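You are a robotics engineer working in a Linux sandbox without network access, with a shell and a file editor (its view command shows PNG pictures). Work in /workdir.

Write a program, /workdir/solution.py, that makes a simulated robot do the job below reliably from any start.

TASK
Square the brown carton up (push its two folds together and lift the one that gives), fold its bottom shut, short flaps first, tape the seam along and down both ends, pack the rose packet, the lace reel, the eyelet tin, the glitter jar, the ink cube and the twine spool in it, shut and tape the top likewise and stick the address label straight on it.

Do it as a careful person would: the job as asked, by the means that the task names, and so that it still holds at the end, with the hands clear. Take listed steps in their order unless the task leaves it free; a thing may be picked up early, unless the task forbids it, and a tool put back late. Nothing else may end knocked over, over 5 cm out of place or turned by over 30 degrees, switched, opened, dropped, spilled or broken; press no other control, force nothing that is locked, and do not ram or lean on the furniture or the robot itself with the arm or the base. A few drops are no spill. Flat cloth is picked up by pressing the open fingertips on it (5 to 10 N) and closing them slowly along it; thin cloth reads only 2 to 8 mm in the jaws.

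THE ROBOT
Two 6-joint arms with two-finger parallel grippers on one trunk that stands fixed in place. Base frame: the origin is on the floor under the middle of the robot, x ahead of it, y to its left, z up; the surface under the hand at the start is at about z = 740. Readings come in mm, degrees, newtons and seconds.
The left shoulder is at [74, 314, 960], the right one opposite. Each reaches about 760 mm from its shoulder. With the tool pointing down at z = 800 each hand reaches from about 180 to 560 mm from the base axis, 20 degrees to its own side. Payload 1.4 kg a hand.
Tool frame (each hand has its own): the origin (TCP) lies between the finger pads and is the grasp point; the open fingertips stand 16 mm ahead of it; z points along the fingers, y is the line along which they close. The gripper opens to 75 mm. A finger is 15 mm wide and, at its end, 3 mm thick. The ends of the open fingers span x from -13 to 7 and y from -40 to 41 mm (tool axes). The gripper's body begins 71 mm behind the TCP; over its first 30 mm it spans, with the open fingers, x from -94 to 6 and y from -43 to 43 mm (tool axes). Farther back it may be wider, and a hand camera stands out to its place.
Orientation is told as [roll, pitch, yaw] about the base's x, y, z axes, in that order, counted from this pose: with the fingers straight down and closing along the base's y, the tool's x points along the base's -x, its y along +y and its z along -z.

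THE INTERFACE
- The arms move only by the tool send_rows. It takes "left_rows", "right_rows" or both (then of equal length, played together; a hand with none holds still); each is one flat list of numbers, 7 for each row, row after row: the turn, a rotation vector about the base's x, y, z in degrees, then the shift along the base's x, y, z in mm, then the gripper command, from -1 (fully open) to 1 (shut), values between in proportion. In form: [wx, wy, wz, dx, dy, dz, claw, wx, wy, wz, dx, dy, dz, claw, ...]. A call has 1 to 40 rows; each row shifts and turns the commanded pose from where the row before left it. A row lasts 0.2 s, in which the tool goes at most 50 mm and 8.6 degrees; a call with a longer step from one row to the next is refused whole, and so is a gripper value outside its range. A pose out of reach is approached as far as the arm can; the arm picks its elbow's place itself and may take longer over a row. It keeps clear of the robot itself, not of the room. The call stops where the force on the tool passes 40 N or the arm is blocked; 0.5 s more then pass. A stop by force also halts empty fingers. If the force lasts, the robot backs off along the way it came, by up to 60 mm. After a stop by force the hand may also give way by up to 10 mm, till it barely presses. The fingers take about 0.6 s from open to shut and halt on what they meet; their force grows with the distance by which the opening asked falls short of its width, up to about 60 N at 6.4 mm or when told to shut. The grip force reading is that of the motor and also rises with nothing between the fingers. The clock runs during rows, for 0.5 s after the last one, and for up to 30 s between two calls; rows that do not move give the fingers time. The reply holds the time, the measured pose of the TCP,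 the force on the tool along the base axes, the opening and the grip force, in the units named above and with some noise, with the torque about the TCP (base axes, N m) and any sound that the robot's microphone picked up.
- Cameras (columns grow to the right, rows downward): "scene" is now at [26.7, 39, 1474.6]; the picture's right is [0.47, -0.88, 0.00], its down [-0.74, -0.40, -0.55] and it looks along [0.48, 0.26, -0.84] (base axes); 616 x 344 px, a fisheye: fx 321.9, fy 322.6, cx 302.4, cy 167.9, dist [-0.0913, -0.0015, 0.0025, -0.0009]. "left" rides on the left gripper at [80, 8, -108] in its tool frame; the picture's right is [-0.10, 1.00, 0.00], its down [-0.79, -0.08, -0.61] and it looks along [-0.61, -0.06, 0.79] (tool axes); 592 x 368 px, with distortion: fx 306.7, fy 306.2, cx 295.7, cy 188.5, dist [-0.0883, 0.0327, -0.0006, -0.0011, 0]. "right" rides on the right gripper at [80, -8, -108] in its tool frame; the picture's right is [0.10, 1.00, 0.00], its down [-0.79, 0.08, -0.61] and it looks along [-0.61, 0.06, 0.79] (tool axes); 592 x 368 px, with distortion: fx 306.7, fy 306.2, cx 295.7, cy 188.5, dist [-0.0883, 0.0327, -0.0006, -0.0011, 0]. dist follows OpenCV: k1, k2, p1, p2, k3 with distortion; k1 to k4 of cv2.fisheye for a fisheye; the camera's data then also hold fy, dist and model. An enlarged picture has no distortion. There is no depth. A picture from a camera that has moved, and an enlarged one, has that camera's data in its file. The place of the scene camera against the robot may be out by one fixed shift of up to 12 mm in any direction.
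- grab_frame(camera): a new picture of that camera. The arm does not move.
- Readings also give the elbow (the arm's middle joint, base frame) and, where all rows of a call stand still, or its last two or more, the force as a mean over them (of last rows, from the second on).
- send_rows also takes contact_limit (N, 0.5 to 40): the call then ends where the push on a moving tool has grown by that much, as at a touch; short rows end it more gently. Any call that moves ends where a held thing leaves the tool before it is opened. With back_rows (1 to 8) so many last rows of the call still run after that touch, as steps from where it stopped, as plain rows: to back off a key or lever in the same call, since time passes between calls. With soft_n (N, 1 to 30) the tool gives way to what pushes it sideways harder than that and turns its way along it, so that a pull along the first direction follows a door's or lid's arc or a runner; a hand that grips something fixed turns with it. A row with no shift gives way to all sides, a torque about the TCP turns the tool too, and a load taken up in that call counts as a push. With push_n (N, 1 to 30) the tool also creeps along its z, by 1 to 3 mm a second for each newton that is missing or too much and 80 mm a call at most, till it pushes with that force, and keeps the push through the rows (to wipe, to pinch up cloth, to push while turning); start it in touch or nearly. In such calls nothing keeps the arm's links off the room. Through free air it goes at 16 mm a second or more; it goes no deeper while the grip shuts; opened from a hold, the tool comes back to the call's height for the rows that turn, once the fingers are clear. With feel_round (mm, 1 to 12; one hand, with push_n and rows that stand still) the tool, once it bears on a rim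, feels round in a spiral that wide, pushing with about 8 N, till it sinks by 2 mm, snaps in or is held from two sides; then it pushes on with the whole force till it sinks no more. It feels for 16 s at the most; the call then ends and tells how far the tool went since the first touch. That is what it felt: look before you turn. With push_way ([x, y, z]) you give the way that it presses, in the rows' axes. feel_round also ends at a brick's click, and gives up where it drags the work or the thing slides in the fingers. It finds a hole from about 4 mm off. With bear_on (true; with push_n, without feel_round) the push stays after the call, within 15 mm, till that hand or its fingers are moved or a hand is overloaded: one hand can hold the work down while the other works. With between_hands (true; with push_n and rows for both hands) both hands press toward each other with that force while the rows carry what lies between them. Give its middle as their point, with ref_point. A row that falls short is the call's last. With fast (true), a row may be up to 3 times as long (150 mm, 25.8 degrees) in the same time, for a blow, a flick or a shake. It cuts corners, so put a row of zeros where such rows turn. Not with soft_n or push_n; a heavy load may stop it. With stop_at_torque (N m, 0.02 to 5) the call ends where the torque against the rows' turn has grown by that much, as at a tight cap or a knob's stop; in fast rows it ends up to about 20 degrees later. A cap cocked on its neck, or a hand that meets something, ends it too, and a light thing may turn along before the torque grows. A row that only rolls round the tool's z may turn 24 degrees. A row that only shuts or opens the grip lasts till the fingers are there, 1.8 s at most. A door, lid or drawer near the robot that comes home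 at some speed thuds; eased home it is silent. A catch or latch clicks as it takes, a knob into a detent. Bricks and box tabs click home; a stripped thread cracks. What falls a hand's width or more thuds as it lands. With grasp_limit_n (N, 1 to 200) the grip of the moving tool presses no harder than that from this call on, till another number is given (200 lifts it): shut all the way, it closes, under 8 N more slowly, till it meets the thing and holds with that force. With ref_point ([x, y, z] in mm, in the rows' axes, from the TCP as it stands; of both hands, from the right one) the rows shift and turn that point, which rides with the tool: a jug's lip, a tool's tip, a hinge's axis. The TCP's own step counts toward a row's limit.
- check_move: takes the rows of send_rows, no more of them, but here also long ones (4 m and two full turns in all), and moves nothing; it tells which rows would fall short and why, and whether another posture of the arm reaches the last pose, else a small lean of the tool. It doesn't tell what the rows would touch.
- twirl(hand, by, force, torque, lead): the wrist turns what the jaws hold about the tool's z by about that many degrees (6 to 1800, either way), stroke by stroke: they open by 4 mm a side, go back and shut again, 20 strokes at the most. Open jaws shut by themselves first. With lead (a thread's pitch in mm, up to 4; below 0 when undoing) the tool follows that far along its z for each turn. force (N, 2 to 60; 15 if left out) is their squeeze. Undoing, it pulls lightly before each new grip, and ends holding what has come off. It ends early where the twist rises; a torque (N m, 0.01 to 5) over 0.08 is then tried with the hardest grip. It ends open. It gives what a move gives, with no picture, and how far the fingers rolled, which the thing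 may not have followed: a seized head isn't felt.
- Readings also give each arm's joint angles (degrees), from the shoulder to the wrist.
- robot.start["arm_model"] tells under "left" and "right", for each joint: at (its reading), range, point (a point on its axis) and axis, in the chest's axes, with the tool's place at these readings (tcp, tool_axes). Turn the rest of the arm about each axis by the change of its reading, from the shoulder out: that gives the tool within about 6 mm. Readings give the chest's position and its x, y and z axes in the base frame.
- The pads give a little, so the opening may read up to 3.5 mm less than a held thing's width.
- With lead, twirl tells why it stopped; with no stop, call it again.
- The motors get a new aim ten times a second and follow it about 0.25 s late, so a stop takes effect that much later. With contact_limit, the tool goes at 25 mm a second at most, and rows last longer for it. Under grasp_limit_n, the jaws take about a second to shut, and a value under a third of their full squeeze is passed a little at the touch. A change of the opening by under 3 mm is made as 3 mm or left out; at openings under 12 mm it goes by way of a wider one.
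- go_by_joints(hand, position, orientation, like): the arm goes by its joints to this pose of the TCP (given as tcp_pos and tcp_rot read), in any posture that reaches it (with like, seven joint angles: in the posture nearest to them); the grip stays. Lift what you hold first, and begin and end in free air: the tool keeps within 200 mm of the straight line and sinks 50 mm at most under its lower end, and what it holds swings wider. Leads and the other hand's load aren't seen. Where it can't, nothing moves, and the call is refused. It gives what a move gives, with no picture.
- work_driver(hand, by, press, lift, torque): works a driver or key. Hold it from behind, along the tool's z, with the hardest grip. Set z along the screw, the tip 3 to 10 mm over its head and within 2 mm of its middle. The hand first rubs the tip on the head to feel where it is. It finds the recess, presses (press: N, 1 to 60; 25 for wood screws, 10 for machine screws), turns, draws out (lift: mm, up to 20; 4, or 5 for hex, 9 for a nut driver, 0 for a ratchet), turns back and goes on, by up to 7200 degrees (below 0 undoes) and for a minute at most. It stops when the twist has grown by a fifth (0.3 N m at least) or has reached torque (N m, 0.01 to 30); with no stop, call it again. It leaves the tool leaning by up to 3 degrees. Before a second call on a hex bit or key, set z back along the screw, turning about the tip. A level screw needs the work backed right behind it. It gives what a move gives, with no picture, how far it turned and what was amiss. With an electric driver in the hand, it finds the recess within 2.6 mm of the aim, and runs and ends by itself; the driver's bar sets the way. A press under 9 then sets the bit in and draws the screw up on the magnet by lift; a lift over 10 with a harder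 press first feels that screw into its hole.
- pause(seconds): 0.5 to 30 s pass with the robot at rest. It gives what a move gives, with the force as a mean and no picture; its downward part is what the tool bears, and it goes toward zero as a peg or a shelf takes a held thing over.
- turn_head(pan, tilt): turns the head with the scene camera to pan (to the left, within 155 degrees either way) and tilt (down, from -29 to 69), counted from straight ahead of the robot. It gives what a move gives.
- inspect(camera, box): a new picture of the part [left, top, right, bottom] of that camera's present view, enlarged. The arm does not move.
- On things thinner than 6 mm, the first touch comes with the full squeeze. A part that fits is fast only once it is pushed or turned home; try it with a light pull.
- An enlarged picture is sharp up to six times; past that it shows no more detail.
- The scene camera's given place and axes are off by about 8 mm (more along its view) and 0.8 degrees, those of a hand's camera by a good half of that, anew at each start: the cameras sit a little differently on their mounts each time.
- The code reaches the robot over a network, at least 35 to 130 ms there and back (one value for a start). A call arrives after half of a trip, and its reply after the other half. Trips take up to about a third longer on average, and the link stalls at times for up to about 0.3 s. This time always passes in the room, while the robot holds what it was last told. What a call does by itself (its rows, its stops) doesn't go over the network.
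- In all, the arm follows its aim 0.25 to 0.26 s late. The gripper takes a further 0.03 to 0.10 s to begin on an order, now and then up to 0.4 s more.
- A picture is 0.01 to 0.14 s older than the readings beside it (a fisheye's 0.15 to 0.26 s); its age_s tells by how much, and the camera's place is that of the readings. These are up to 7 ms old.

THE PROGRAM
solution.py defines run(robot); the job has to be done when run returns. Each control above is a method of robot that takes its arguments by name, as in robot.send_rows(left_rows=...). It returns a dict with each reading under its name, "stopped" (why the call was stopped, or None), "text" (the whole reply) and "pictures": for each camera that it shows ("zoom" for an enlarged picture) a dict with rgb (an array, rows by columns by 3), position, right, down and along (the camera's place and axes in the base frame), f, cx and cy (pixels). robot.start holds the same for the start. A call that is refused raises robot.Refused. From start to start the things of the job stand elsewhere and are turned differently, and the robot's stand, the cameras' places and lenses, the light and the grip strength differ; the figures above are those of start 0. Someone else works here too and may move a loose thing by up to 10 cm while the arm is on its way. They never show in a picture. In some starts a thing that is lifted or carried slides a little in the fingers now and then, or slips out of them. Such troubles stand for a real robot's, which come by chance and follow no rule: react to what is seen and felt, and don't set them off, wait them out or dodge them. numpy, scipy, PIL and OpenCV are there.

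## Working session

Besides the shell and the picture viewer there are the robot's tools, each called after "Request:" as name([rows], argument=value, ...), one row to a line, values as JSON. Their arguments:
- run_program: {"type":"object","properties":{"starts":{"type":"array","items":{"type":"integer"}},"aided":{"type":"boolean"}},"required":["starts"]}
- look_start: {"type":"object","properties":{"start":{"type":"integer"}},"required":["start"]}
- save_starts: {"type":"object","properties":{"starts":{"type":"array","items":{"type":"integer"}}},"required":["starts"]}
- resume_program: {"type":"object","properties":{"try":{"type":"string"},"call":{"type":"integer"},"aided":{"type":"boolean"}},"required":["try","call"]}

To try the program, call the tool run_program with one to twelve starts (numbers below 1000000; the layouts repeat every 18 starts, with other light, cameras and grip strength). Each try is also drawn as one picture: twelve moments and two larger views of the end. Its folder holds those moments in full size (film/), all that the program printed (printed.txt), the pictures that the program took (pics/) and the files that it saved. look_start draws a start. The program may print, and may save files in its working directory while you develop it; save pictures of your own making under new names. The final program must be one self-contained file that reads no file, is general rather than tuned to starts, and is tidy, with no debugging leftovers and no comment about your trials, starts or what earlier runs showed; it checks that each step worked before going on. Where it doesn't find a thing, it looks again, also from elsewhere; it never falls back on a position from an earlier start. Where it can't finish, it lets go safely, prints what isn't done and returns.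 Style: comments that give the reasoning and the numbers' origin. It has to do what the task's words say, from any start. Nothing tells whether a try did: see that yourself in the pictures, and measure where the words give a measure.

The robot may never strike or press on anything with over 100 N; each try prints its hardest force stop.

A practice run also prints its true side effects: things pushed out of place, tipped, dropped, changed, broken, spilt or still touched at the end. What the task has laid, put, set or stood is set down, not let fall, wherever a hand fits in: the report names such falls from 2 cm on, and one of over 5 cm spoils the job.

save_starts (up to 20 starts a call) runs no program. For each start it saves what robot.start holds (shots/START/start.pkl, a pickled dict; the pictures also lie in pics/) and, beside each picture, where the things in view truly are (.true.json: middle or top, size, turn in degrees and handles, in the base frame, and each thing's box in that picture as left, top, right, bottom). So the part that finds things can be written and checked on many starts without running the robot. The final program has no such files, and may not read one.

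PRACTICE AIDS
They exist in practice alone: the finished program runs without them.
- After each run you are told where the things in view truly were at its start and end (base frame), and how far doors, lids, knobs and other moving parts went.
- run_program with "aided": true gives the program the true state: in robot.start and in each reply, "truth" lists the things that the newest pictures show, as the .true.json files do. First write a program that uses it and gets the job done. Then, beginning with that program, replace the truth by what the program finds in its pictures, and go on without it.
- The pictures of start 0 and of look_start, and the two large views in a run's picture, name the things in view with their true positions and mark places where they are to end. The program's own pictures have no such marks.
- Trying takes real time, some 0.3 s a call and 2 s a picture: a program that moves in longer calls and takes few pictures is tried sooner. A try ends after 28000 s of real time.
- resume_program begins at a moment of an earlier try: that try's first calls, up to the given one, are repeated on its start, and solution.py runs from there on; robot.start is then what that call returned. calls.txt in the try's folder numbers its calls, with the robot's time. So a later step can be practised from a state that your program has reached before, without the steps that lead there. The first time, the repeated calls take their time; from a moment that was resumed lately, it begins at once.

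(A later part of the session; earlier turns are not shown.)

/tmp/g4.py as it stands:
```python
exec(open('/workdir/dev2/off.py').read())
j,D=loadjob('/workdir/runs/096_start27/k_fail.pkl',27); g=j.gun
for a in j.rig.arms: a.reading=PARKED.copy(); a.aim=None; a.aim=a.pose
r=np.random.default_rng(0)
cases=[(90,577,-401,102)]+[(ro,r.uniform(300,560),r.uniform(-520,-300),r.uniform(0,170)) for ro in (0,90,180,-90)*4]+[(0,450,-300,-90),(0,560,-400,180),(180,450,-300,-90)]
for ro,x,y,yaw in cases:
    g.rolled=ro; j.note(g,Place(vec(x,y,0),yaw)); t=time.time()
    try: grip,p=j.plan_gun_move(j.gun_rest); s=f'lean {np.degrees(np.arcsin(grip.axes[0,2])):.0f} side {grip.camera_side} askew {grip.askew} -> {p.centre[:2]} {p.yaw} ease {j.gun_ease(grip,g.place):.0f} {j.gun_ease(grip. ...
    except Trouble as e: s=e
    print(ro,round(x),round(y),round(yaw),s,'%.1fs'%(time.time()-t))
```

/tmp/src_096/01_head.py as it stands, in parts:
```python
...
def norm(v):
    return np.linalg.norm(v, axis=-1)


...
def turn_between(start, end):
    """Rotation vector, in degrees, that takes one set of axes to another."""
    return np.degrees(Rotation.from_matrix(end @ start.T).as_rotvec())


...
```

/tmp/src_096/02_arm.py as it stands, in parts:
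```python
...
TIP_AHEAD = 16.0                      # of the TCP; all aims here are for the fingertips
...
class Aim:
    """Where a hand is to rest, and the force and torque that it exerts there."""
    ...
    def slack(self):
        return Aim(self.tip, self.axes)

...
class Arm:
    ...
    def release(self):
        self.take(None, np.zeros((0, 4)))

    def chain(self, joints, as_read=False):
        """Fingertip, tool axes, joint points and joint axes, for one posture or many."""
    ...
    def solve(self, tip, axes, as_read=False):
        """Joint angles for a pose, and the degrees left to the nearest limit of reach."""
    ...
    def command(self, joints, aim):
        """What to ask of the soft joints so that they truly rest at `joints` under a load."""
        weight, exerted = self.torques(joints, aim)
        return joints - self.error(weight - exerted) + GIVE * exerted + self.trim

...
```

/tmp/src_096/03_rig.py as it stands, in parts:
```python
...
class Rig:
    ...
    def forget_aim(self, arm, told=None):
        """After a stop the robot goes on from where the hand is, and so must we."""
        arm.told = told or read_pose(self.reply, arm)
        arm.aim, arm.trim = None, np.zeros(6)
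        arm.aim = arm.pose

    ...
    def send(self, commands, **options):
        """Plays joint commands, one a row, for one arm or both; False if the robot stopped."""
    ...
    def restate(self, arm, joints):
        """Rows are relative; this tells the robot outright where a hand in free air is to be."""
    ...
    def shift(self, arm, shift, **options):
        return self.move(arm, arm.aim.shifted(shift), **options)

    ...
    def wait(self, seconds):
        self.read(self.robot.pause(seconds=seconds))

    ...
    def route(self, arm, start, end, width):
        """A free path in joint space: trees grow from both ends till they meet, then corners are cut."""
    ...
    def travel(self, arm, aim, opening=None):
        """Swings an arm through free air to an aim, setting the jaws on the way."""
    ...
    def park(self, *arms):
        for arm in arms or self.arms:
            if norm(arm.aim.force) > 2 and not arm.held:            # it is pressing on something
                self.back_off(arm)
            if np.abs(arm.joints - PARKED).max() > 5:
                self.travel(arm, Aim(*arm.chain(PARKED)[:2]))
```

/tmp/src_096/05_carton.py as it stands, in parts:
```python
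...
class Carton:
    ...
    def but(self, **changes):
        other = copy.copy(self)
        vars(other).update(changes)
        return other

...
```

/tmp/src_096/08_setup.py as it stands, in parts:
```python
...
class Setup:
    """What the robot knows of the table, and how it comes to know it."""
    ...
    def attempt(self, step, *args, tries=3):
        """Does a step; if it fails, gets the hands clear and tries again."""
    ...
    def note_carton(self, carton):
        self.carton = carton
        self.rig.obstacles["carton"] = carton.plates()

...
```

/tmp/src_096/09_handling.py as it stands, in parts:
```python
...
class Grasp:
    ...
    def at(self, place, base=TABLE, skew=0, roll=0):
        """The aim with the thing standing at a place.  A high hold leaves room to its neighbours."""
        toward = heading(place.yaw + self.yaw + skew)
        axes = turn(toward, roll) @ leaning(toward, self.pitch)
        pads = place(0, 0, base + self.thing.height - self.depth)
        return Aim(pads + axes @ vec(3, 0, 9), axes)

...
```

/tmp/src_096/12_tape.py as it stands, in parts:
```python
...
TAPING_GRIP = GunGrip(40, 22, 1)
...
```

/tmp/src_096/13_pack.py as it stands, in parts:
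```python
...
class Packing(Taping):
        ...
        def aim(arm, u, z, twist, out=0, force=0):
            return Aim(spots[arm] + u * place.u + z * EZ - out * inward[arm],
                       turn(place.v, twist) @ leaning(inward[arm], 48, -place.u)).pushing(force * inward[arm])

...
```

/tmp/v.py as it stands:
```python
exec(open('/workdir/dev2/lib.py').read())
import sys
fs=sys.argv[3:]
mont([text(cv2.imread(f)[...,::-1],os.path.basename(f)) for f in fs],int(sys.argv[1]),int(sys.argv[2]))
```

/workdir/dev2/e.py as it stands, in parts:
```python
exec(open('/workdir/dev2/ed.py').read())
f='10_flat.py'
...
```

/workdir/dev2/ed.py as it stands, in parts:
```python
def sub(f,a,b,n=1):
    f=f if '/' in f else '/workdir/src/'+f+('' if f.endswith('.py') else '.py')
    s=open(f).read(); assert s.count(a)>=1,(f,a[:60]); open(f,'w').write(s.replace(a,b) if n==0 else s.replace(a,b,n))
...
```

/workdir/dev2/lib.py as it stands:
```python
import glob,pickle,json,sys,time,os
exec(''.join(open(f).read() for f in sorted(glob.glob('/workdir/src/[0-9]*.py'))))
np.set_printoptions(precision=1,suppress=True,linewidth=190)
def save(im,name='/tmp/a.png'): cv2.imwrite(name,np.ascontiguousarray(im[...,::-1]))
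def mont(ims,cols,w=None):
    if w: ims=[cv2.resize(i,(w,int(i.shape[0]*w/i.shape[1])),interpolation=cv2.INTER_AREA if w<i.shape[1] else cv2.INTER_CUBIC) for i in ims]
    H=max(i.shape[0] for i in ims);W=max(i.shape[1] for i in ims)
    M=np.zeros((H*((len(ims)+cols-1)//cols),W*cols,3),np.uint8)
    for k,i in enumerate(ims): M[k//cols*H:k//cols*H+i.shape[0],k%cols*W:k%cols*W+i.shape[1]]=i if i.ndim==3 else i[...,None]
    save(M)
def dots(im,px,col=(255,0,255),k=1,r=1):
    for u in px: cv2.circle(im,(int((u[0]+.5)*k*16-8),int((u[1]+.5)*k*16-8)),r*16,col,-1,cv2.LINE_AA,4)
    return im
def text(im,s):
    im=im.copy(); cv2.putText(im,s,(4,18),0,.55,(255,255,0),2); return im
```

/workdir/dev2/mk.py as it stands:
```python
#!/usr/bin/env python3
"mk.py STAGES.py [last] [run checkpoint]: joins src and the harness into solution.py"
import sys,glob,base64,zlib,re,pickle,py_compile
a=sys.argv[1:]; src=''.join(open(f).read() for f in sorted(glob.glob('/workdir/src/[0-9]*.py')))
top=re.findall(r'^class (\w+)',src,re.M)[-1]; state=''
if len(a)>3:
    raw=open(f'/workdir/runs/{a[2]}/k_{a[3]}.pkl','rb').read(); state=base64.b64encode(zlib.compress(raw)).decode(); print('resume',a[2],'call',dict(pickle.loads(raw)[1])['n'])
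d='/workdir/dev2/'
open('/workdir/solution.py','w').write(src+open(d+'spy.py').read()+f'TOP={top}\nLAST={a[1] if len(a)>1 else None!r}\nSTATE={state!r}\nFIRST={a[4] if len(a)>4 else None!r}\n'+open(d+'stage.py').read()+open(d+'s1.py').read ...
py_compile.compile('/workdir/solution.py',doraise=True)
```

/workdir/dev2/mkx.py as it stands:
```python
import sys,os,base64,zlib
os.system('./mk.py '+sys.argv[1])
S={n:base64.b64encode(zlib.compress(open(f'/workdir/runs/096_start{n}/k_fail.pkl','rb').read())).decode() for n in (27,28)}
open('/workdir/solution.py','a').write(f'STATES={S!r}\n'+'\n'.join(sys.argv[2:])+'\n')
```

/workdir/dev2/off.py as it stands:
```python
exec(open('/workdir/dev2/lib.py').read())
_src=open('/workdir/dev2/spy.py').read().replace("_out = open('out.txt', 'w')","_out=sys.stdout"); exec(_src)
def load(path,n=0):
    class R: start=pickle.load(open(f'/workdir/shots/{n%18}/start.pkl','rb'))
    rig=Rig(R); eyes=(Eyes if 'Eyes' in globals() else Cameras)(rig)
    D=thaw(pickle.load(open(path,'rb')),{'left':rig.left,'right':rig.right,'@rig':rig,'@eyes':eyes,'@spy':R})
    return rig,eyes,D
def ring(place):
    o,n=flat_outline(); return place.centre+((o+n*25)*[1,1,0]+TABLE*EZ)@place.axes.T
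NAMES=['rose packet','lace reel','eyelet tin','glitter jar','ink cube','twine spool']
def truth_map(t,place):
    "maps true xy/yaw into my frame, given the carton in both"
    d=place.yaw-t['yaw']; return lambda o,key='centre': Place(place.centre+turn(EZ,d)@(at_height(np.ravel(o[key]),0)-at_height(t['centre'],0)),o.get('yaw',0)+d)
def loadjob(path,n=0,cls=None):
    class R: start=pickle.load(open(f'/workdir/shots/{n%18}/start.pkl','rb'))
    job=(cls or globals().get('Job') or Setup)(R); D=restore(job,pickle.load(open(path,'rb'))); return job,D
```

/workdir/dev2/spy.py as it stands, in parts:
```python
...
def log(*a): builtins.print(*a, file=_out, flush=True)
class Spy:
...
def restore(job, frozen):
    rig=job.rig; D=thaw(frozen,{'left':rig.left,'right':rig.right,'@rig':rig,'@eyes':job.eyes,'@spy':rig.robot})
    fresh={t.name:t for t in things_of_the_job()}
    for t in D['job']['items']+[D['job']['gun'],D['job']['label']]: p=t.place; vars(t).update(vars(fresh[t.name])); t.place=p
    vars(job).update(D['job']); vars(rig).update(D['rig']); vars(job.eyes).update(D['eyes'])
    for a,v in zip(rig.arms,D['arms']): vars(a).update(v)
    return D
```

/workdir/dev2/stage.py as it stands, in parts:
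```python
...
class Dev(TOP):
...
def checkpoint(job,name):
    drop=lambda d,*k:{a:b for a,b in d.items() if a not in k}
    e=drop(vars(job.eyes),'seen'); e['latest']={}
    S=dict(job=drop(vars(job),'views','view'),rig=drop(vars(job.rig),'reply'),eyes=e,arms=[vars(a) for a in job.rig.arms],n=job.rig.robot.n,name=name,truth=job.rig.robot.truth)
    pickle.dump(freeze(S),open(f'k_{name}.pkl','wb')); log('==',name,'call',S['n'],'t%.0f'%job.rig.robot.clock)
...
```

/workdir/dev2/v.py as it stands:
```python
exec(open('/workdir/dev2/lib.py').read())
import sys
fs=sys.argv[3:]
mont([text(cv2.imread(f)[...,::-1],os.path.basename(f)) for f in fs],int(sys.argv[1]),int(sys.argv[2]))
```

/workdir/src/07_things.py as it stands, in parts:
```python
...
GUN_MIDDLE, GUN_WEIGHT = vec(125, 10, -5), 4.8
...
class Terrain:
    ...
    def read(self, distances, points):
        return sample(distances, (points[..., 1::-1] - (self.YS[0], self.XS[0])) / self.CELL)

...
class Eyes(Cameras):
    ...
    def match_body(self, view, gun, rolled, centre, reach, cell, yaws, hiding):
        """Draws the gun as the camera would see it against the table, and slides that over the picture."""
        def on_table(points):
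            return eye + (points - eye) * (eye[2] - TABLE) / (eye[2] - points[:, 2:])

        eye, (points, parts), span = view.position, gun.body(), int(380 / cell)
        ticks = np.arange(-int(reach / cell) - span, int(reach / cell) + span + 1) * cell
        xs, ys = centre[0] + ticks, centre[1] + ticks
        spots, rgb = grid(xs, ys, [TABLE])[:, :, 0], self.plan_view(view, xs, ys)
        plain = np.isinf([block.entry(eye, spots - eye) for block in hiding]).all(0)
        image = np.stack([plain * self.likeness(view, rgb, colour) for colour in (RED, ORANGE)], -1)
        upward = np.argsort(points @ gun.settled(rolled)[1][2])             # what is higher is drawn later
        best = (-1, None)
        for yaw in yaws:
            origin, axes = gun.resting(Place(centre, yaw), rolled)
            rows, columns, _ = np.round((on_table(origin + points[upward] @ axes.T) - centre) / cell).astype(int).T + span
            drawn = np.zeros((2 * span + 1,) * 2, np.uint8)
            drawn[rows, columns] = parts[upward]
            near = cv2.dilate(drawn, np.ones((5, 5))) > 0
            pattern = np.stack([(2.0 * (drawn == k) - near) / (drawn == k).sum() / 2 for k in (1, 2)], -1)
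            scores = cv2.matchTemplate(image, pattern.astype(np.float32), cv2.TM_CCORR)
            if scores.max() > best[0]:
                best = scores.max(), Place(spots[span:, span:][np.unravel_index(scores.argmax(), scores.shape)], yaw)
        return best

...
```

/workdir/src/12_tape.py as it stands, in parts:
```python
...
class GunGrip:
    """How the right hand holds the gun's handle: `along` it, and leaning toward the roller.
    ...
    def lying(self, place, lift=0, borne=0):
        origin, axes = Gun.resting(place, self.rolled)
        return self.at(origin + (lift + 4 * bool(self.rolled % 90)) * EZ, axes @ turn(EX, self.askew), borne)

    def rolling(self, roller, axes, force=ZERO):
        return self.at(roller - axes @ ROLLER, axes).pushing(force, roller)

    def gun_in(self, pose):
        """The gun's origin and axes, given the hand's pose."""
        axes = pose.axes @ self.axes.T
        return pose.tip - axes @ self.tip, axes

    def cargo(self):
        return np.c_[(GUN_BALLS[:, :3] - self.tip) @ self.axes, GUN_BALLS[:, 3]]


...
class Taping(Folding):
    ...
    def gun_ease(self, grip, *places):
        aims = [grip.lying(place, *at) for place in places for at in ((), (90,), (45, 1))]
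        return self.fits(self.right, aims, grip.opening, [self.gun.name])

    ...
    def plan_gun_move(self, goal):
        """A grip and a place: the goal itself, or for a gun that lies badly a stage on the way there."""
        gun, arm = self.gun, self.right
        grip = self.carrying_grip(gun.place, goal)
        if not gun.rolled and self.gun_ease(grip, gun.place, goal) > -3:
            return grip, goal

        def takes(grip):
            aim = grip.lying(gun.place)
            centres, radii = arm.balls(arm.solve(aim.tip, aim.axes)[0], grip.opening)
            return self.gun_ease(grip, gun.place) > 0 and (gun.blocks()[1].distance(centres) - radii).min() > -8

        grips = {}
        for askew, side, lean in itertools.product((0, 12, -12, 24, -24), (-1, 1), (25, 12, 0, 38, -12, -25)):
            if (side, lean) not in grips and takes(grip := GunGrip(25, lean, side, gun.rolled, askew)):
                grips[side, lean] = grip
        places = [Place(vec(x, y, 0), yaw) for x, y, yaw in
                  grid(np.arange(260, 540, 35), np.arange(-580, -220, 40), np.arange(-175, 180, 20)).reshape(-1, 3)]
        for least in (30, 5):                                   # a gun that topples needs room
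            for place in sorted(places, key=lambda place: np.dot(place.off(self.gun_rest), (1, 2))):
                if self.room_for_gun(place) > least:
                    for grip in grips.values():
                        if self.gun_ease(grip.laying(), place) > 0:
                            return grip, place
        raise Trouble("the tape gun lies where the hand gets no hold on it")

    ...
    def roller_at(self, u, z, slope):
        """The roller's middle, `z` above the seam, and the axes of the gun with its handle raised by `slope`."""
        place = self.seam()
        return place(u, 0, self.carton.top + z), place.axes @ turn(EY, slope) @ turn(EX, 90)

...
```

```bash
cd /workdir; python3 - <<'EOF'
exec(open('/workdir/dev2/ed.py').read())
import os; os.chdir('/workdir/src')
sub('12_tape.py','''self.gun_ease(grip, gun.place) > 0 and (gun''','''self.gun_ease(grip, gun.place) > -2 and (gun''')
sub('12_tape.py','''        for askew, side, lean in itertools.product((0, 12, -12, 24, -24), (-1, 1), (25, 12, 0, 38, -12, -25)):
            if (side, lean) not in grips and takes(grip := GunGrip(25, lean, side, gun.rolled, askew)):''','''        for along, askew, side, lean in itertools.product((25, 0, -25), (0, 12, -12, 24, -24), (-1, 1), (25, 12, 0, 38, -12, -25)):
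            if (side, lean) not in grips and takes(grip := GunGrip(along, lean, side, gun.rolled, askew)):''')
EOF
cat dev2/ed.py; python3 /tmp/g4.py; cat dev2/spy.py
```

```text
def sub(f,a,b,n=1):
    f=f if '/' in f else '/workdir/src/'+f+('' if f.endswith('.py') else '.py')
    s=open(f).read(); assert s.count(a)>=1,(f,a[:60]); open(f,'w').write(s.replace(a,b) if n==0 else s.replace(a,b,n))
def cut(f,a,z,b):
    "replace from a up to (not including) z"
    f=f if '/' in f else '/workdir/src/'+f+('' if f.endswith('.py') else '.py')
    s=open(f).read(); i=s.index(a); j=s.index(z,i+1) if z else len(s); open(f,'w').write(s[:i]+b+s[j:])
90 577 -401 102 lean 0 side 1 askew -12 -> [ 365. -500.] 65.0 ease 4 1 room 66 0.3s
0 466 -461 7 lean 25 side -1 askew 0 -> [ 325. -440.] 65.0 ease 25 25 room 17 0.0s
90 304 -341 155 lean 0 side 1 askew 0 -> [ 365. -500.] 65.0 ease 13 1 room 66 0.2s
180 458 -360 92 lean -12 side -1 askew -12 -> [ 330. -460.] 45.0 ease 15 7 room 44 0.2s
-90 543 -341 0 lean 38 side -1 askew 0 -> [ 330. -460.] 5.0 ease 6 1 room 61 0.3s
0 523 -513 124 lean -12 side 1 askew 0 -> [ 330. -460.] 65.0 ease 16 23 room 38 0.1s
90 346 -330 92 lean 38 side -1 askew 0 -> [ 365. -460.] 65.0 ease 2 1 room 48 0.3s
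180 378 -427 5 lean -12 side -1 askew -12 -> [ 330. -460.] 45.0 ease 15 7 room 44 0.2s
-90 332 -372 110 lean 38 side 1 askew -24 -> [ 295. -380.] 25.0 ease -1 3 room 37 0.3s
0 460 -436 170 lean 12 side 1 askew 0 -> [ 330. -460.] 65.0 ease -0 21 room 38 0.1s
90 555 -369 111 lean -12 side 1 askew -24 -> [ 365. -500.] 65.0 ease -2 2 room 66 0.3s
180 479 -434 23 lean -12 side -1 askew -12 -> [ 330. -460.] 45.0 ease -1 7 room 44 0.2s
-90 488 -404 53 lean 38 side -1 askew 0 -> [ 330. -460.] 5.0 ease 17 5 room 61 0.3s
0 426 -324 159 lean 12 side 1 askew 0 -> [ 330. -460.] 65.0 ease 12 21 room 38 0.1s
90 393 -394 55 lean 38 side -1 askew 0 -> [ 365. -460.] 65.0 ease 20 1 room 48 0.3s
180 455 -446 67 lean -12 side -1 askew -12 -> [ 330. -460.] 45.0 ease 15 7 room 44 0.2s
-90 531 -470 106 lean -25 side 1 askew 0 -> [ 400. -540.] 125.0 ease 3 0 room 36 0.4s
0 450 -300 -90 lean 25 side -1 askew 0 -> [ 325. -440.] 65.0 ease 25 25 room 17 0.0s
0 560 -400 180 lean -12 side 1 askew 0 -> [ 330. -460.] 65.0 ease -0 23 room 38 0.1s
180 450 -300 -90 lean -12 side -1 askew -12 -> [ 330. -460.] 45.0 ease 7 7 room 44 0.2s


# ---- dev harness
import pickle, builtins, time, base64, traceback, json
np.set_printoptions(precision=1, suppress=True, linewidth=200)
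_out = open('out.txt', 'w')
def log(*a): builtins.print(*a, file=_out, flush=True)
class Spy:
    def __init__(s, robot, n=0):
        s.robot, s.n, s.start, s.Refused = robot, n, robot.start, robot.Refused
        s.truth, s.clock, s.now = {}, robot.start.get('clock', 0), {}; s.note(robot.start)
    def note(s, r):
        if r.get('truth'):
            s.now = {t['name']: t for t in r['truth']}; s.truth.update(s.now)
        s.clock = r.get('clock', s.clock)
        for l in r.get('text', '').split('\n'):
            if 'out of reach' in l: log('   !', s.n, l[:160])
        if r.get('stopped'): log('   ! stopped', s.n, str(r['stopped'])[:100])
    def __getattr__(s, name):
        f = getattr(s.robot, name)
        def call(**k):
            s.n += 1; r = f(**k); s.note(r); return r
        return call
def freeze(o):
    if isinstance(o, Spy): return ('@spy',)
    if isinstance(o, Arm): return ('@arm', o.name)
    if isinstance(o, Rig): return ('@rig',)
    if type(o).__name__ in ('Cameras', 'Eyes', 'TrueEyes'): return ('@eyes',)
    if isinstance(o, functools.partial): return None
    if isinstance(o, dict): return ('@dict', [(freeze(k), freeze(v)) for k, v in o.items()])
    if isinstance(o, (list, tuple)): return ('@list' if isinstance(o, list) else '@tuple', [freeze(v) for v in o])
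    if hasattr(o, '__dict__') and type(o).__name__ in globals(): return ('@obj', type(o).__name__, freeze(vars(o)))
    return o
def thaw(o, refs):
    if not isinstance(o, tuple): return o
    if o[0] == '@dict': return {thaw(k, refs): thaw(v, refs) for k, v in o[1]}
    if o[0] == '@list': return [thaw(v, refs) for v in o[1]]
    if o[0] == '@tuple': return tuple(thaw(v, refs) for v in o[1])
    if o[0] == '@obj':
        x = object.__new__(globals()[o[1]]); vars(x).update(thaw(o[2], refs)); return x
    return refs[o[-1]]
def restore(job, frozen):
    rig=job.rig; D=thaw(frozen,{'left':rig.left,'right':rig.right,'@rig':rig,'@eyes':job.eyes,'@spy':rig.robot})
    fresh={t.name:t for t in things_of_the_job()}
    for t in D['job']['items']+[D['job']['gun'],D['job']['label']]: p=t.place; vars(t).update(vars(fresh[t.name])); t.place=p
    vars(job).update(D['job']); vars(rig).update(D['rig']); vars(job.eyes).update(D['eyes'])
    for a,v in zip(rig.arms,D['arms']): vars(a).update(v)
    return D
```

```bash
cd /workdir/dev2; cat > x2.py <<'EOF'
import zlib
def run(robot):
    spy=Spy(robot); job=Dev(spy); clock=robot.start['clock']; t0=time.time()
    restore(job,pickle.loads(zlib.decompress(base64.b64decode(STATES[27 if clock<802 else 28]))))
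    rig,arm,grip,gun=job.rig,job.right,TAPING_GRIP,job.gun
    rig.read(robot.start); job.note_carton(job.carton.but(long=(90,90),short=(92,92))); rig.obstacles['tape gun']=[]
    for a in rig.arms: rig.forget_aim(a); a.jaws=0
    arm.take(job.gun,grip.cargo()); arm.aim=grip.rolling(*job.roller_at(-165,40,62)); arm.aim=grip.at(*grip.gun_in(arm.pose))
    seam_end=arm.aim
    def truth(w):
        r=spy.grab_frame(camera='scene'); cv2.imwrite(f'g{spy.n:03d}_{w}.png',r['pictures']['scene']['rgb'][...,::-1])
        t=spy.now.get('red tape gun'); log('  ',w,spy.n,'w',arm.width,'| true',*((t['centre'],t['handles'],t['yaw'],t['tilt']) if t else ()))
    see,take,lay=job.see_gun,job.take_gun,job.lay_gun
    def see_gun():
        job.eyes.found=[]; see(); log('  saw',gun.rolled,gun.place.centre[:2],round(gun.place.yaw),*['%d:%.2f'%(f[2],f[0]) for f in job.eyes.found]); truth('seen')
    def take_gun(g):
        log('  take along %.0f lean %.0f side %d askew %d ease %.0f'%((g.tip-TIP_AHEAD*g.axes[:,2])[0],np.degrees(np.arcsin(g.axes[0,2])),g.camera_side,g.askew,job.gun_ease(g,gun.place))); take(g); truth('taken')
    def lay_gun(g,p): log('  lay',g.rolled,p.centre[:2],p.yaw); lay(g,p)
    job.see_gun,job.take_gun,job.lay_gun=see_gun,take_gun,lay_gun
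    rig.restate(arm,arm.command(arm.joints,arm.aim))
    def drop(share):
        end=grip.lying(job.gun_rest,60,1); qe=arm.solve(end.tip,end.axes)[0]
        corners=rig.route(arm,arm.joints,qe,22); P=[]
        for a,b in zip(corners,corners[1:]):
            tips,axes=arm.chain(np.linspace(a,b,9))[:2]
            swing=max(norm(turn_between(axes[i],axes[i+1])) for i in range(8))
            count=1+int(8*max(norm(np.diff(tips,axis=0)).max()/38,swing/7)); P+=list(np.linspace(a,b,count+1)[1:])
        def aim_of(q): return grip.at(*grip.gun_in(Aim(*arm.chain(q)[:2])))
        qs=P[:int(share*len(P))]; arm.aim=aim_of(qs[-1]); rig.send({arm:[arm.command(q,aim_of(q)) for q in qs]})
        O,G=grip.gun_in(arm.pose); log('DROP',share,len(P),'middle',(O+G@GUN_MIDDLE).round(),'u',G[:,0],'z',G[:,2],'w',arm.width)
        arm.aim=arm.aim.slack(); rig.grip(arm,60); arm.release(); gun.fallen=True; rig.shift(arm,-30*arm.aim.axes[:,2],may_stop=True); rig.park()
    try:
        for k,share in enumerate(SHARES):
            if k: job.take_gun(grip); rig.travel(arm,seam_end)
            drop(share)
            Setup.attempt(job,job.bring_gun,job.gun_rest); log('OK real %.0f'%(time.time()-t0))
            if k==0 and HOLD:
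                for along in (0,-25):
                    g=GunGrip(along,12,-1); job.take_gun(g); rig.wait(2); truth('held'); job.lay_gun(g,job.gun_rest); job.see_gun()
    except Exception: log('\n'.join([l[:200] for l in traceback.format_exc().splitlines() if l.startswith('  File') or not l.startswith(' ')][-6:])); truth('fail'); checkpoint(job,'fail') if 0 else None
EOF
python3 mkx.py x2.py "SHARES=(0.9,0.6,0.75,0.5,0.7,0.85,0.65,0.8)" HOLD=1
```

```text
(no output)
```

Request:
resume_program(try="096_start28", call=402, aided=true)

```text
start 28: the program ran to its end; ended at 826 s after 12 calls; force stops 0; side effects: none; picture: runs/099_start28/film.png
truly, at the start (base frame, mm): brown carton middle [432.0, -135.0, 742.0], turned -111.0 degrees; rose packet middle [452.0, 77.0, 757.0], turned -31.0 degrees; brown carton inside top [391.0, -119.0, 828.0], turned -111.0 degrees; lace reel middle [282.0, 84.0, 753.0], turned 2.0 degrees; eyelet tin middle [553.0, 292.0, 753.0], turned 52.0 degrees; glitter jar middle [267.0, 237.0, 759.0], turned -160.0 degrees; ink cube middle [574.0, 18.0, 752.0], turned 120.0 degrees; twine spool middle [547.0, 154.0, 759.0], turned -22.0 degrees; address label middle [695.0, -306.0, 815.0], turned -117.0 degrees; second stapler arm middle [416.0, 335.0, 781.0], turned to -0.0 degrees (shut 0.0, open 9.0); brown carton front bottom flap middle [345.0, -102.0, 742.0], turned to 0.0 degrees (shut 90.0, open 0.0); brown carton left bottom flap middle [361.0, -70.0, 749.0], turned to 0.0 degrees (shut 90.0, open 0.0); brown carton back bottom flap middle [284.0, -260.0, 752.0], turned to 0.0 degrees (shut 90.0, open 0.0); brown carton left wall middle [445.0, -103.0, 749.0], turned to 2.0 degrees (shut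 90.0, open 0.0); brown carton back wall middle [371.0, -294.0, 752.0], turned to 178.0 degrees (shut 90.0, open 0.0); stapler middle [415.0, 335.0, 756.0], turned -5.0 degrees
truly, at the end (base frame, mm): brown carton middle [411.0, -106.0, 876.0], turned 4.0 degrees; rose packet middle [378.0, 259.0, 757.0], turned -7.0 degrees; brown carton inside top [404.0, -20.0, 921.0], turned 4.0 degrees; lace reel middle [312.0, 175.0, 753.0], turned 19.0 degrees; eyelet tin middle [553.0, 292.0, 753.0], turned 52.0 degrees; glitter jar middle [267.0, 237.0, 759.0], turned -160.0 degrees; ink cube middle [285.0, 333.0, 752.0], turned 129.0 degrees; twine spool middle [473.0, 256.0, 759.0], turned -12.0 degrees; address label middle [695.0, -306.0, 815.0], turned -117.0 degrees; parcel tape roll middle [435.0, -740.0, 764.0], turned -90.0 degrees; second stapler arm middle [416.0, 335.0, 781.0], turned to -0.0 degrees (shut 0.0, open 9.0)
truly, parts that move: second stapler arm turns from 0 (shut) to 9 (open) degrees: -0 at the start, -0 to -0 on the way, -0 at the end; brown carton front bottom flap turns from 90 (shut) to 0 (open) degrees: 0 at the start, 0 to 90.4 on the way, 90.4 at the end; brown carton left bottom flap turns from 90 (shut) to 0 (open) degrees: 0 at the start, 0 to 97.5 on the way, 97.5 at the end; brown carton back bottom flap turns from 90 (shut) to 0 (open) degrees: 0 at the start, 0 to 90.5 on the way, 90.5 at the end; brown carton left wall turns from 90 (shut) to 0 (open) degrees: 2 at the start, 2 to 87.8 on the way, 87.8 at the end; brown carton back wall turns from 90 (shut) to 0 (open) degrees: 178 at the start, 92.2 to 178 on the way, 92.2 at the end; brown carton back top flap turns from 90 (shut) to 0 (open) degrees: 1.4 at the start,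 1.4 to 1.4 on the way, 1.4 at the end; brown carton left top flap turns from 90 (shut) to 0 (open) degrees: 1.2 at the start, 1.2 to 1.2 on the way, 1.2 at the end
```

```bash
cd /workdir; cat runs/099_start28/out.txt; ls runs/099_start28
```

```text
DROP 0.9 34 middle [ 407. -306.  894.] u [ 0.2  1.  -0.1] z [-0.3  0.2  0.9] w 21.8
  File "solution.py", line 2348, in bring_gun
  File "solution.py", line 2974, in see_gun
  File "solution.py", line 2276, in see_gun
  File "solution.py", line 1259, in find_fallen_gun
  File "solution.py", line 1247, in match_body
IndexError: index 127 is out of bounds for axis 0 with size 127
   fail 12 w 59.8 | true
calls.txt
film
film.png
g012_fail.png
out.txt
pics
printed.txt
solution.py
```

```bash
cd /workdir/dev2; python3 - <<'EOF'
exec(open('/workdir/dev2/ed.py').read())
sub('07_things','''            rows, columns, _ = np.round((on_table(origin + points[upward] @ axes.T) - centre) / cell).astype(int).T + span
''','''            cells = np.clip((on_table(origin + points[upward] @ axes.T) - centre) / cell, -span, span)
            rows, columns, _ = np.round(cells).astype(int).T + span
''')
EOF
python3 mkx.py x2.py "SHARES=(0.9,0.6,0.75,0.5,0.7,0.85,0.65,0.8)" HOLD=1
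```

```text
(no output)
```

Request:
resume_program(try="096_start28", call=402, aided=true)

```text
start 28: the program ran to its end; ended at 1169 s after 201 calls; force stops 2, the hardest at 40 N; side effects: order gun is still touched; order gun does not stay where it was left; picture: runs/100_start28/film.png
truly, at the start (base frame, mm): brown carton middle [432.0, -135.0, 742.0], turned -111.0 degrees; rose packet middle [452.0, 77.0, 757.0], turned -31.0 degrees; brown carton inside top [391.0, -119.0, 828.0], turned -111.0 degrees; lace reel middle [282.0, 84.0, 753.0], turned 2.0 degrees; eyelet tin middle [553.0, 292.0, 753.0], turned 52.0 degrees; glitter jar middle [267.0, 237.0, 759.0], turned -160.0 degrees; ink cube middle [574.0, 18.0, 752.0], turned 120.0 degrees; twine spool middle [547.0, 154.0, 759.0], turned -22.0 degrees; address label middle [695.0, -306.0, 815.0], turned -117.0 degrees; second stapler arm middle [416.0, 335.0, 781.0], turned to -0.0 degrees (shut 0.0, open 9.0); brown carton front bottom flap middle [345.0, -102.0, 742.0], turned to 0.0 degrees (shut 90.0, open 0.0); brown carton left bottom flap middle [361.0, -70.0, 749.0], turned to 0.0 degrees (shut 90.0, open 0.0); brown carton back bottom flap middle [284.0, -260.0, 752.0], turned to 0.0 degrees (shut 90.0, open 0.0); brown carton left wall middle [445.0, -103.0, 749.0], turned to 2.0 degrees (shut 90.0, open 0.0); brown carton back wall middle [371.0, -294.0, 752.0], turned to 178.0 degrees (shut 90.0, open 0.0); stapler middle [415.0, 335.0, 756.0], turned -5.0 degrees
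truly, at the end (base frame, mm): brown carton middle [363.0, 0.0, 876.0], turned -11.0 degrees; rose packet middle [378.0, 259.0, 757.0], turned -7.0 degrees; brown carton inside top [380.0, 86.0, 921.0], turned -11.0 degrees; lace reel middle [311.0, 217.0, 753.0], turned 17.0 degrees; eyelet tin middle [553.0, 292.0, 753.0], turned 52.0 degrees; glitter jar middle [267.0, 237.0, 759.0], turned -160.0 degrees; ink cube middle [285.0, 333.0, 752.0], turned 129.0 degrees; twine spool middle [473.0, 256.0, 759.0], turned -12.0 degrees; address label middle [695.0, -306.0, 815.0], turned -117.0 degrees; red tape gun middle [233.0, -620.0, 1066.0], turned -64.0 degrees; parcel tape roll middle [435.0, -740.0, 764.0], turned -90.0 degrees; second stapler arm middle [416.0, 335.0, 781.0], turned to -0.0 degrees (shut 0.0, open 9.0)
truly, parts that move: second stapler arm turns from 0 (shut) to 9 (open) degrees: -0 at the start, -0 to -0 on the way, -0 at the end; brown carton front bottom flap turns from 90 (shut) to 0 (open) degrees: 0 at the start, 0 to 90.4 on the way, 90.4 at the end; brown carton left bottom flap turns from 90 (shut) to 0 (open) degrees: 0 at the start, 0 to 97.5 on the way, 97.1 at the end; brown carton back bottom flap turns from 90 (shut) to 0 (open) degrees: 0 at the start, 0 to 90.5 on the way, 90.5 at the end; brown carton left wall turns from 90 (shut) to 0 (open) degrees: 2 at the start, 2 to 87.8 on the way, 87.8 at the end; brown carton back wall turns from 90 (shut) to 0 (open) degrees: 178 at the start, 92.2 to 178 on the way, 92.2 at the end; brown carton back top flap turns from 90 (shut) to 0 (open) degrees: 1.4 at the start, 1.4 to 1.4 on the way, 1.4 at the end; brown carton left top flap turns from 90 (shut) to 0 (open) degrees: 1.2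 at the start, 1.2 to 1.2 on the way, 1.2 at the end
```

```bash
cd /workdir; cat runs/100_start28/out.txt; ls runs/100_start28
```

```text
DROP 0.9 34 middle [ 407. -306.  894.] u [ 0.2  1.  -0.1] z [-0.3  0.2  0.9] w 21.8
  saw 0 [ 489.5 -444. ] 94 0:0.72 90:0.20 180:0.24 -90:0.34
   seen 13 w 59.8 | true
  take along 30 lean 0 side -1 askew 0 ease 14
  still tape gun True score 0.77 off 3 0
   taken 24 w 21.8 | true [498.0, -331.0, 810.0] [[527.0, -421.0, 810.0]] 97.0 0
  lay 0 [ 325. -440.] 65.0
   ! stopped 31 stopped in row 9 (right hand): the force on the tool passed its limit at 40 N (the readings are from
PRINT At 858 s: a move was cut short (stopped in row 9 (right hand): the force on the tool passed its limit at 40 N (the readings are from after the stop); the commanded pose is now the measured one).
 line 2355, in bring_gun  line 2978, in lay_gun  line 2339, in lay_gun  line 445, in move  line 2878, in follow  line 441, in follow
  @ trouble 32 t858 [411.0, -106.0, 876.0] 4.0 90 fbf=90.4 lw=87.8 | r [0. 0. 0.] F[-3.  4. 20.] w21.8
  lay 0 [ 492.  -443.5] 93.92536209046138
  saw 0 [ 490. -441.] 94
   seen 45 w 55.8 | true
  take along 30 lean 0 side -1 askew 0 ease 14
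  still tape gun True score 0.77 off 2 0
   taken 53 w 21.8 | true [498.0, -327.0, 827.0] [[527.0, -418.0, 827.0]] 97.0 0
  lay 0 [ 325. -440.] 65.0
   ! stopped 54 stopped in row 7 (right hand): the held thing left the tool; the commanded pose is now the measured 
PRINT At 905 s: the right arm was stopped on its way.
 line 2355, in bring_gun  line 2978, in lay_gun  line 2336, in lay_gun  line 580, in travel
  @ trouble 55 t905 [411.0, -106.0, 876.0] 4.0 90 fbf=90.4 lw=87.8 | r [0. 0. 0.] F[ 3. -0.  0.] w0.0
  saw 0 [ 357.  -437.5] 71 0:0.67 90:0.25 180:0.25 -90:0.35
   seen 65 w 0.0 | true [401.0, -331.0, 769.0] [[393.0, -425.0, 769.0]] 75.0 0
  take along 30 lean 25 side -1 askew 0 ease 20
  still tape gun True score 0.70 off 2 0
   taken 75 w 21.8 | true [401.0, -330.0, 826.0] [[394.0, -425.0, 826.0]] 75.0 0
  lay 0 [ 325. -440.] 65.0
  saw 0 [ 324. -440.] 65
   seen 83 w 55.8 | true [378.0, -336.0, 769.0] [[360.0, -430.0, 769.0]] 69.0 0
OK real 203
  take along 0 lean 12 side -1 askew 0 ease 23
  still tape gun True score 0.71 off 2 0
   taken 91 w 21.8 | true [378.0, -336.0, 821.0] [[360.0, -429.0, 829.0]] 68.0 5
   held 93 w 21.8 | true [378.0, -336.0, 821.0] [[360.0, -429.0, 829.0]] 68.0 5
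  lay 0 [ 325. -440.] 65.0
  saw 0 [ 324.  -438.5] 64
   seen 105 w 55.8 | true [379.0, -335.0, 769.0] [[360.0, -428.0, 769.0]] 68.0 0
  take along -25 lean 12 side -1 askew 0 ease 22
  still tape gun True score 0.70 off 3 1
   taken 113 w 21.8 | true [380.0, -335.0, 827.0] [[361.0, -428.0, 827.0]] 68.0 0
   held 115 w 21.8 | true [380.0, -335.0, 827.0] [[361.0, -428.0, 827.0]] 68.0 0
  lay 0 [ 325. -440.] 65.0
  saw 0 [ 323. -440.] 64
   seen 124 w 55.8 | true [378.0, -337.0, 769.0] [[359.0, -430.0, 769.0]] 68.0 0
  take along 40 lean 22 side 1 askew 0 ease 21
  still tape gun True score 0.76 off 2 0
   taken 132 w 21.8 | true [380.0, -337.0, 829.0] [[360.0, -430.0, 828.0]] 68.0 0
DROP 0.6 34 middle [ 390. -191. 1051.] u [-0.3  0.7 -0.6] z [-0.9  0.   0.4] w 21.8
  saw 180 [ 418. -309.] 187 0:0.35 90:0.28 180:0.58 -90:0.17
   seen 142 w 59.8 | true [352.0, -289.0, 767.0] [[447.0, -293.0, 761.0]] -172.0 176
  take along 25 lean -25 side 1 askew 0 ease 25
   taken 149 w 21.8 | true [352.0, -290.0, 826.0] [[447.0, -290.0, 820.0]] -170.0 177
  lay 114 [ 435. -460.] 65.0
   ! stopped 150 stopped in row 5 (right hand): the held thing left the tool; the commanded pose is now the measured 
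PRINT At 1086 s: the right arm was stopped on its way.
 line 2355, in bring_gun  line 2978, in lay_gun  line 2336, in lay_gun  line 580, in travel
  @ trouble 151 t1086 [363.0, 0.0, 876.0] -11.0 90 rw=87.8 fbf=90.4 rbf=97.4 | r [0. 0. 0.] F[-2. -0. -0.] w0.0
  saw 180 [ 508. -357.] 179 0:0.38 90:0.30 180:0.61 -90:0.17
   seen 160 w 0.0 | true [447.0, -321.0, 768.0] [[540.0, -338.0, 761.0]] 180.0 174
  take along 25 lean -25 side 1 askew 0 ease 25
   taken 168 w 21.8 | true [448.0, -320.0, 824.0] [[542.0, -333.0, 818.0]] -177.0 176
  lay 114 [ 435. -460.] 65.0
   ! stopped 175 stopped in row 4 (right hand): the held thing left the tool; the commanded pose is now the measured 
PRINT At 1129 s: a move was cut short (stopped in row 4 (right hand): the held thing left the tool; the commanded pose is now the measured one).
 line 2355, in bring_gun  line 2978, in lay_gun  line 2343, in lay_gun  line 445, in move  line 2878, in follow  line 441, in follow
  @ trouble 176 t1129 [363.0, 0.0, 876.0] -11.0 90 fbf=90.4 | r [0. 0. 0.] F[ 0. -0.  2.] w35.8
  saw 180 [ 412. -429.] 38 0:0.30 90:0.22 180:0.53 -90:0.26
   seen 185 w 35.8 | true
  take along 25 lean -12 side -1 askew -12 ease 15
   ! stopped 195 stopped in row 1 (right hand): the force on the tool passed its limit at 40 N (the readings are from
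PRINT At 1157 s: a move was cut short (stopped in row 1 (right hand): the force on the tool passed its limit at 40 N (the readings are from after the stop); the commanded pose is now the measured one).
 line 2354, in bring_gun  line 2977, in take_gun  line 2327, in take_gun  line 500, in grip  line 445, in move  line 2878, in follow  line 441, in follow
  @ trouble 196 t1157 [363.0, 0.0, 876.0] -11.0 90 | r [0. 0. 0.] F[ 1.  1. 12.] w23.5
  File "solution.py", line 2327, in take_gun
  File "solution.py", line 500, in grip
  File "solution.py", line 445, in move
  File "solution.py", line 2878, in follow
  File "solution.py", line 441, in follow
<run_path>.Trouble: a move was cut short (stopped in row 1 (right hand): the force on the tool passed its limit at 40 N (the readings are from after the stop); the commanded pose is now the measured o
   fail 201 w 22.6 | true [233.0, -620.0, 1066.0] [[211.0, -538.0, 1024.0]] -64.0 150
calls.txt
film
film.png
g013_seen.png
g024_taken.png
g045_seen.png
g053_taken.png
g065_seen.png
g075_taken.png
g083_seen.png
g091_taken.png
g093_held.png
g105_seen.png
g113_taken.png
g115_held.png
g124_seen.png
g132_taken.png
g142_seen.png
g149_taken.png
g160_seen.png
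g168_taken.png
g185_seen.png
g201_fail.png
m032_trouble.png
m055_trouble.png
m151_trouble.png
m176_trouble.png
m196_trouble.png
out.txt
pics
printed.txt
solution.py
```

```bash
cd /workdir/runs/100_start28; python3 ../../dev2/v.py 3 616 g142_seen.png g168_taken.png m176_trouble.png g185_seen.png m196_trouble.png g201_fail.png; ls pics | tail -30; sed -n 168,200p calls.txt | cut -c1-150
```

```text
603_scene.json
603_scene.png
608_zoom.json
608_zoom.png
609_zoom.json
609_zoom.png
610_zoom.json
610_zoom.png
611_zoom.json
611_zoom.png
612_scene.json
612_scene.png
620_scene.json
620_scene.png
628_scene.json
628_scene.png
633_zoom.json
633_zoom.png
634_zoom.json
634_zoom.png
635_zoom.json
635_zoom.png
636_zoom.json
636_zoom.png
637_scene.json
637_scene.png
648_scene.json
648_scene.png
653_scene.json
653_scene.png
168 324.1 s grab_frame
169 324.7 s inspect
170 328.1 s send_rows
171 329.7 s send_rows
172 331.0 s send_rows
173 332.0 s send_rows
174 333.1 s send_rows
175 339.1 s send_rows
176 340.7 s send_rows
177 342.1 s send_rows
178 343.0 s send_rows
179 345.0 s send_rows
180 345.7 s send_rows
181 348.1 s send_rows
182 349.5 s send_rows
183 351.0 s send_rows
184 351.1 s grab_frame
185 351.9 s send_rows
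186 352.6 s send_rows
187 353.4 s send_rows
188 354.2 s send_rows
189 359.1 s send_rows
190 362.7 s pause
191 362.8 s grab_frame
192 366.4 s send_rows
193 367.6 s send_rows
194 372.1 s send_rows
195 374.2 s send_rows
196 375.6 s send_rows
197 377.0 s send_rows
198 378.3 s send_rows
199 378.4 s grab_frame
200 381.3 s send_rows
```

View /tmp/a.png

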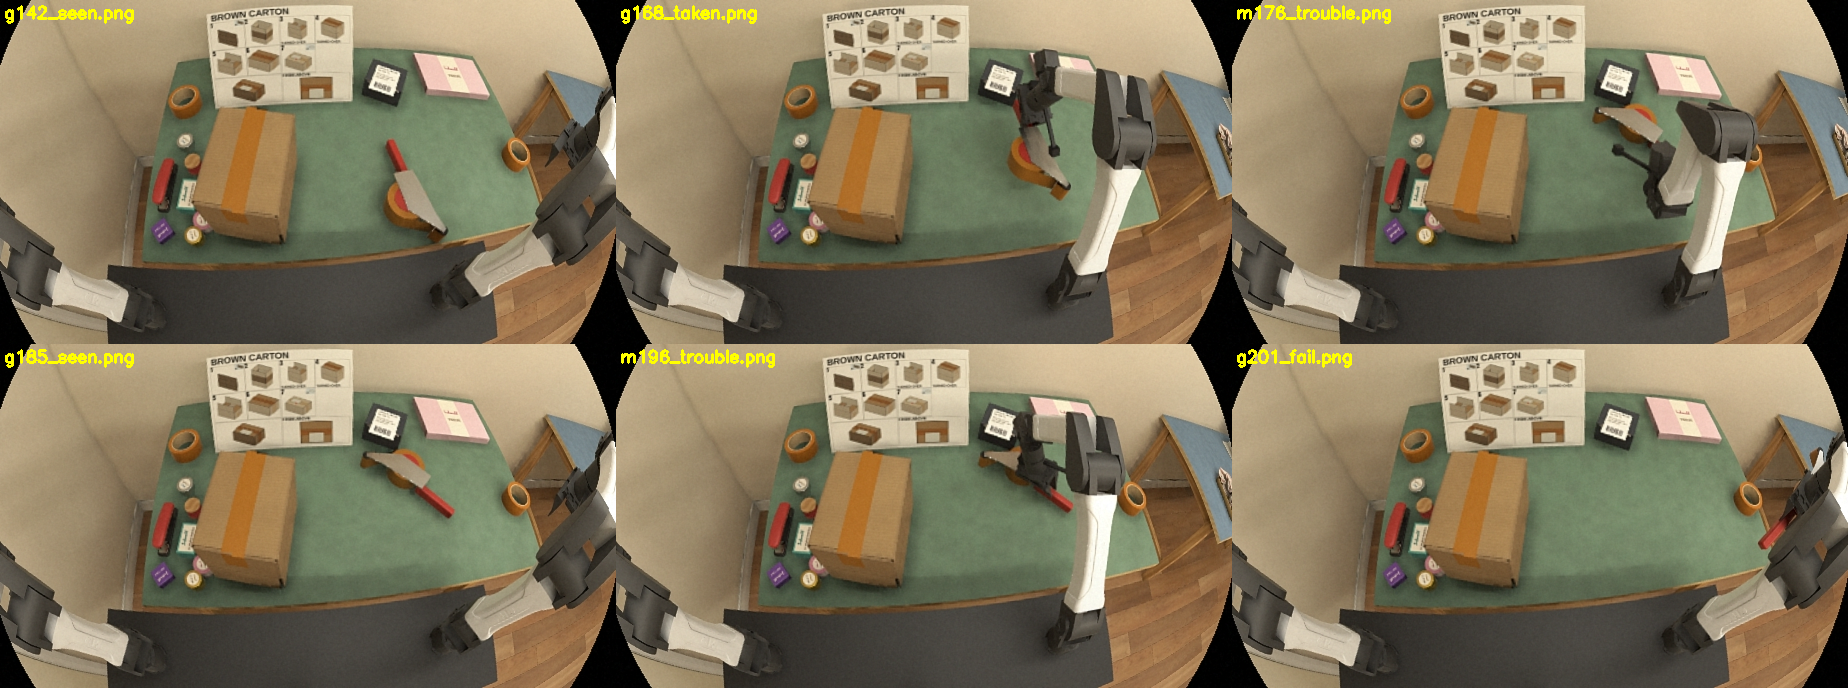

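```bash
cd /workdir/runs; ls 098*/ | head -40; python3 ../dev2/v.py 3 592 098*/right26.png 098*/right30.png $(ls 100_start28/pics/*right.png | tail -1)
```

```text
calls.txt
film
film.png
out.txt
pics
printed.txt
right26.png
right27.png
right28.png
right29.png
right30.png
right31.png
right32.png
right33.png
right34.png
scene26.png
scene27.png
scene28.png
scene29.png
scene30.png
scene31.png
scene32.png
scene33.png
scene34.png
solution.py
```

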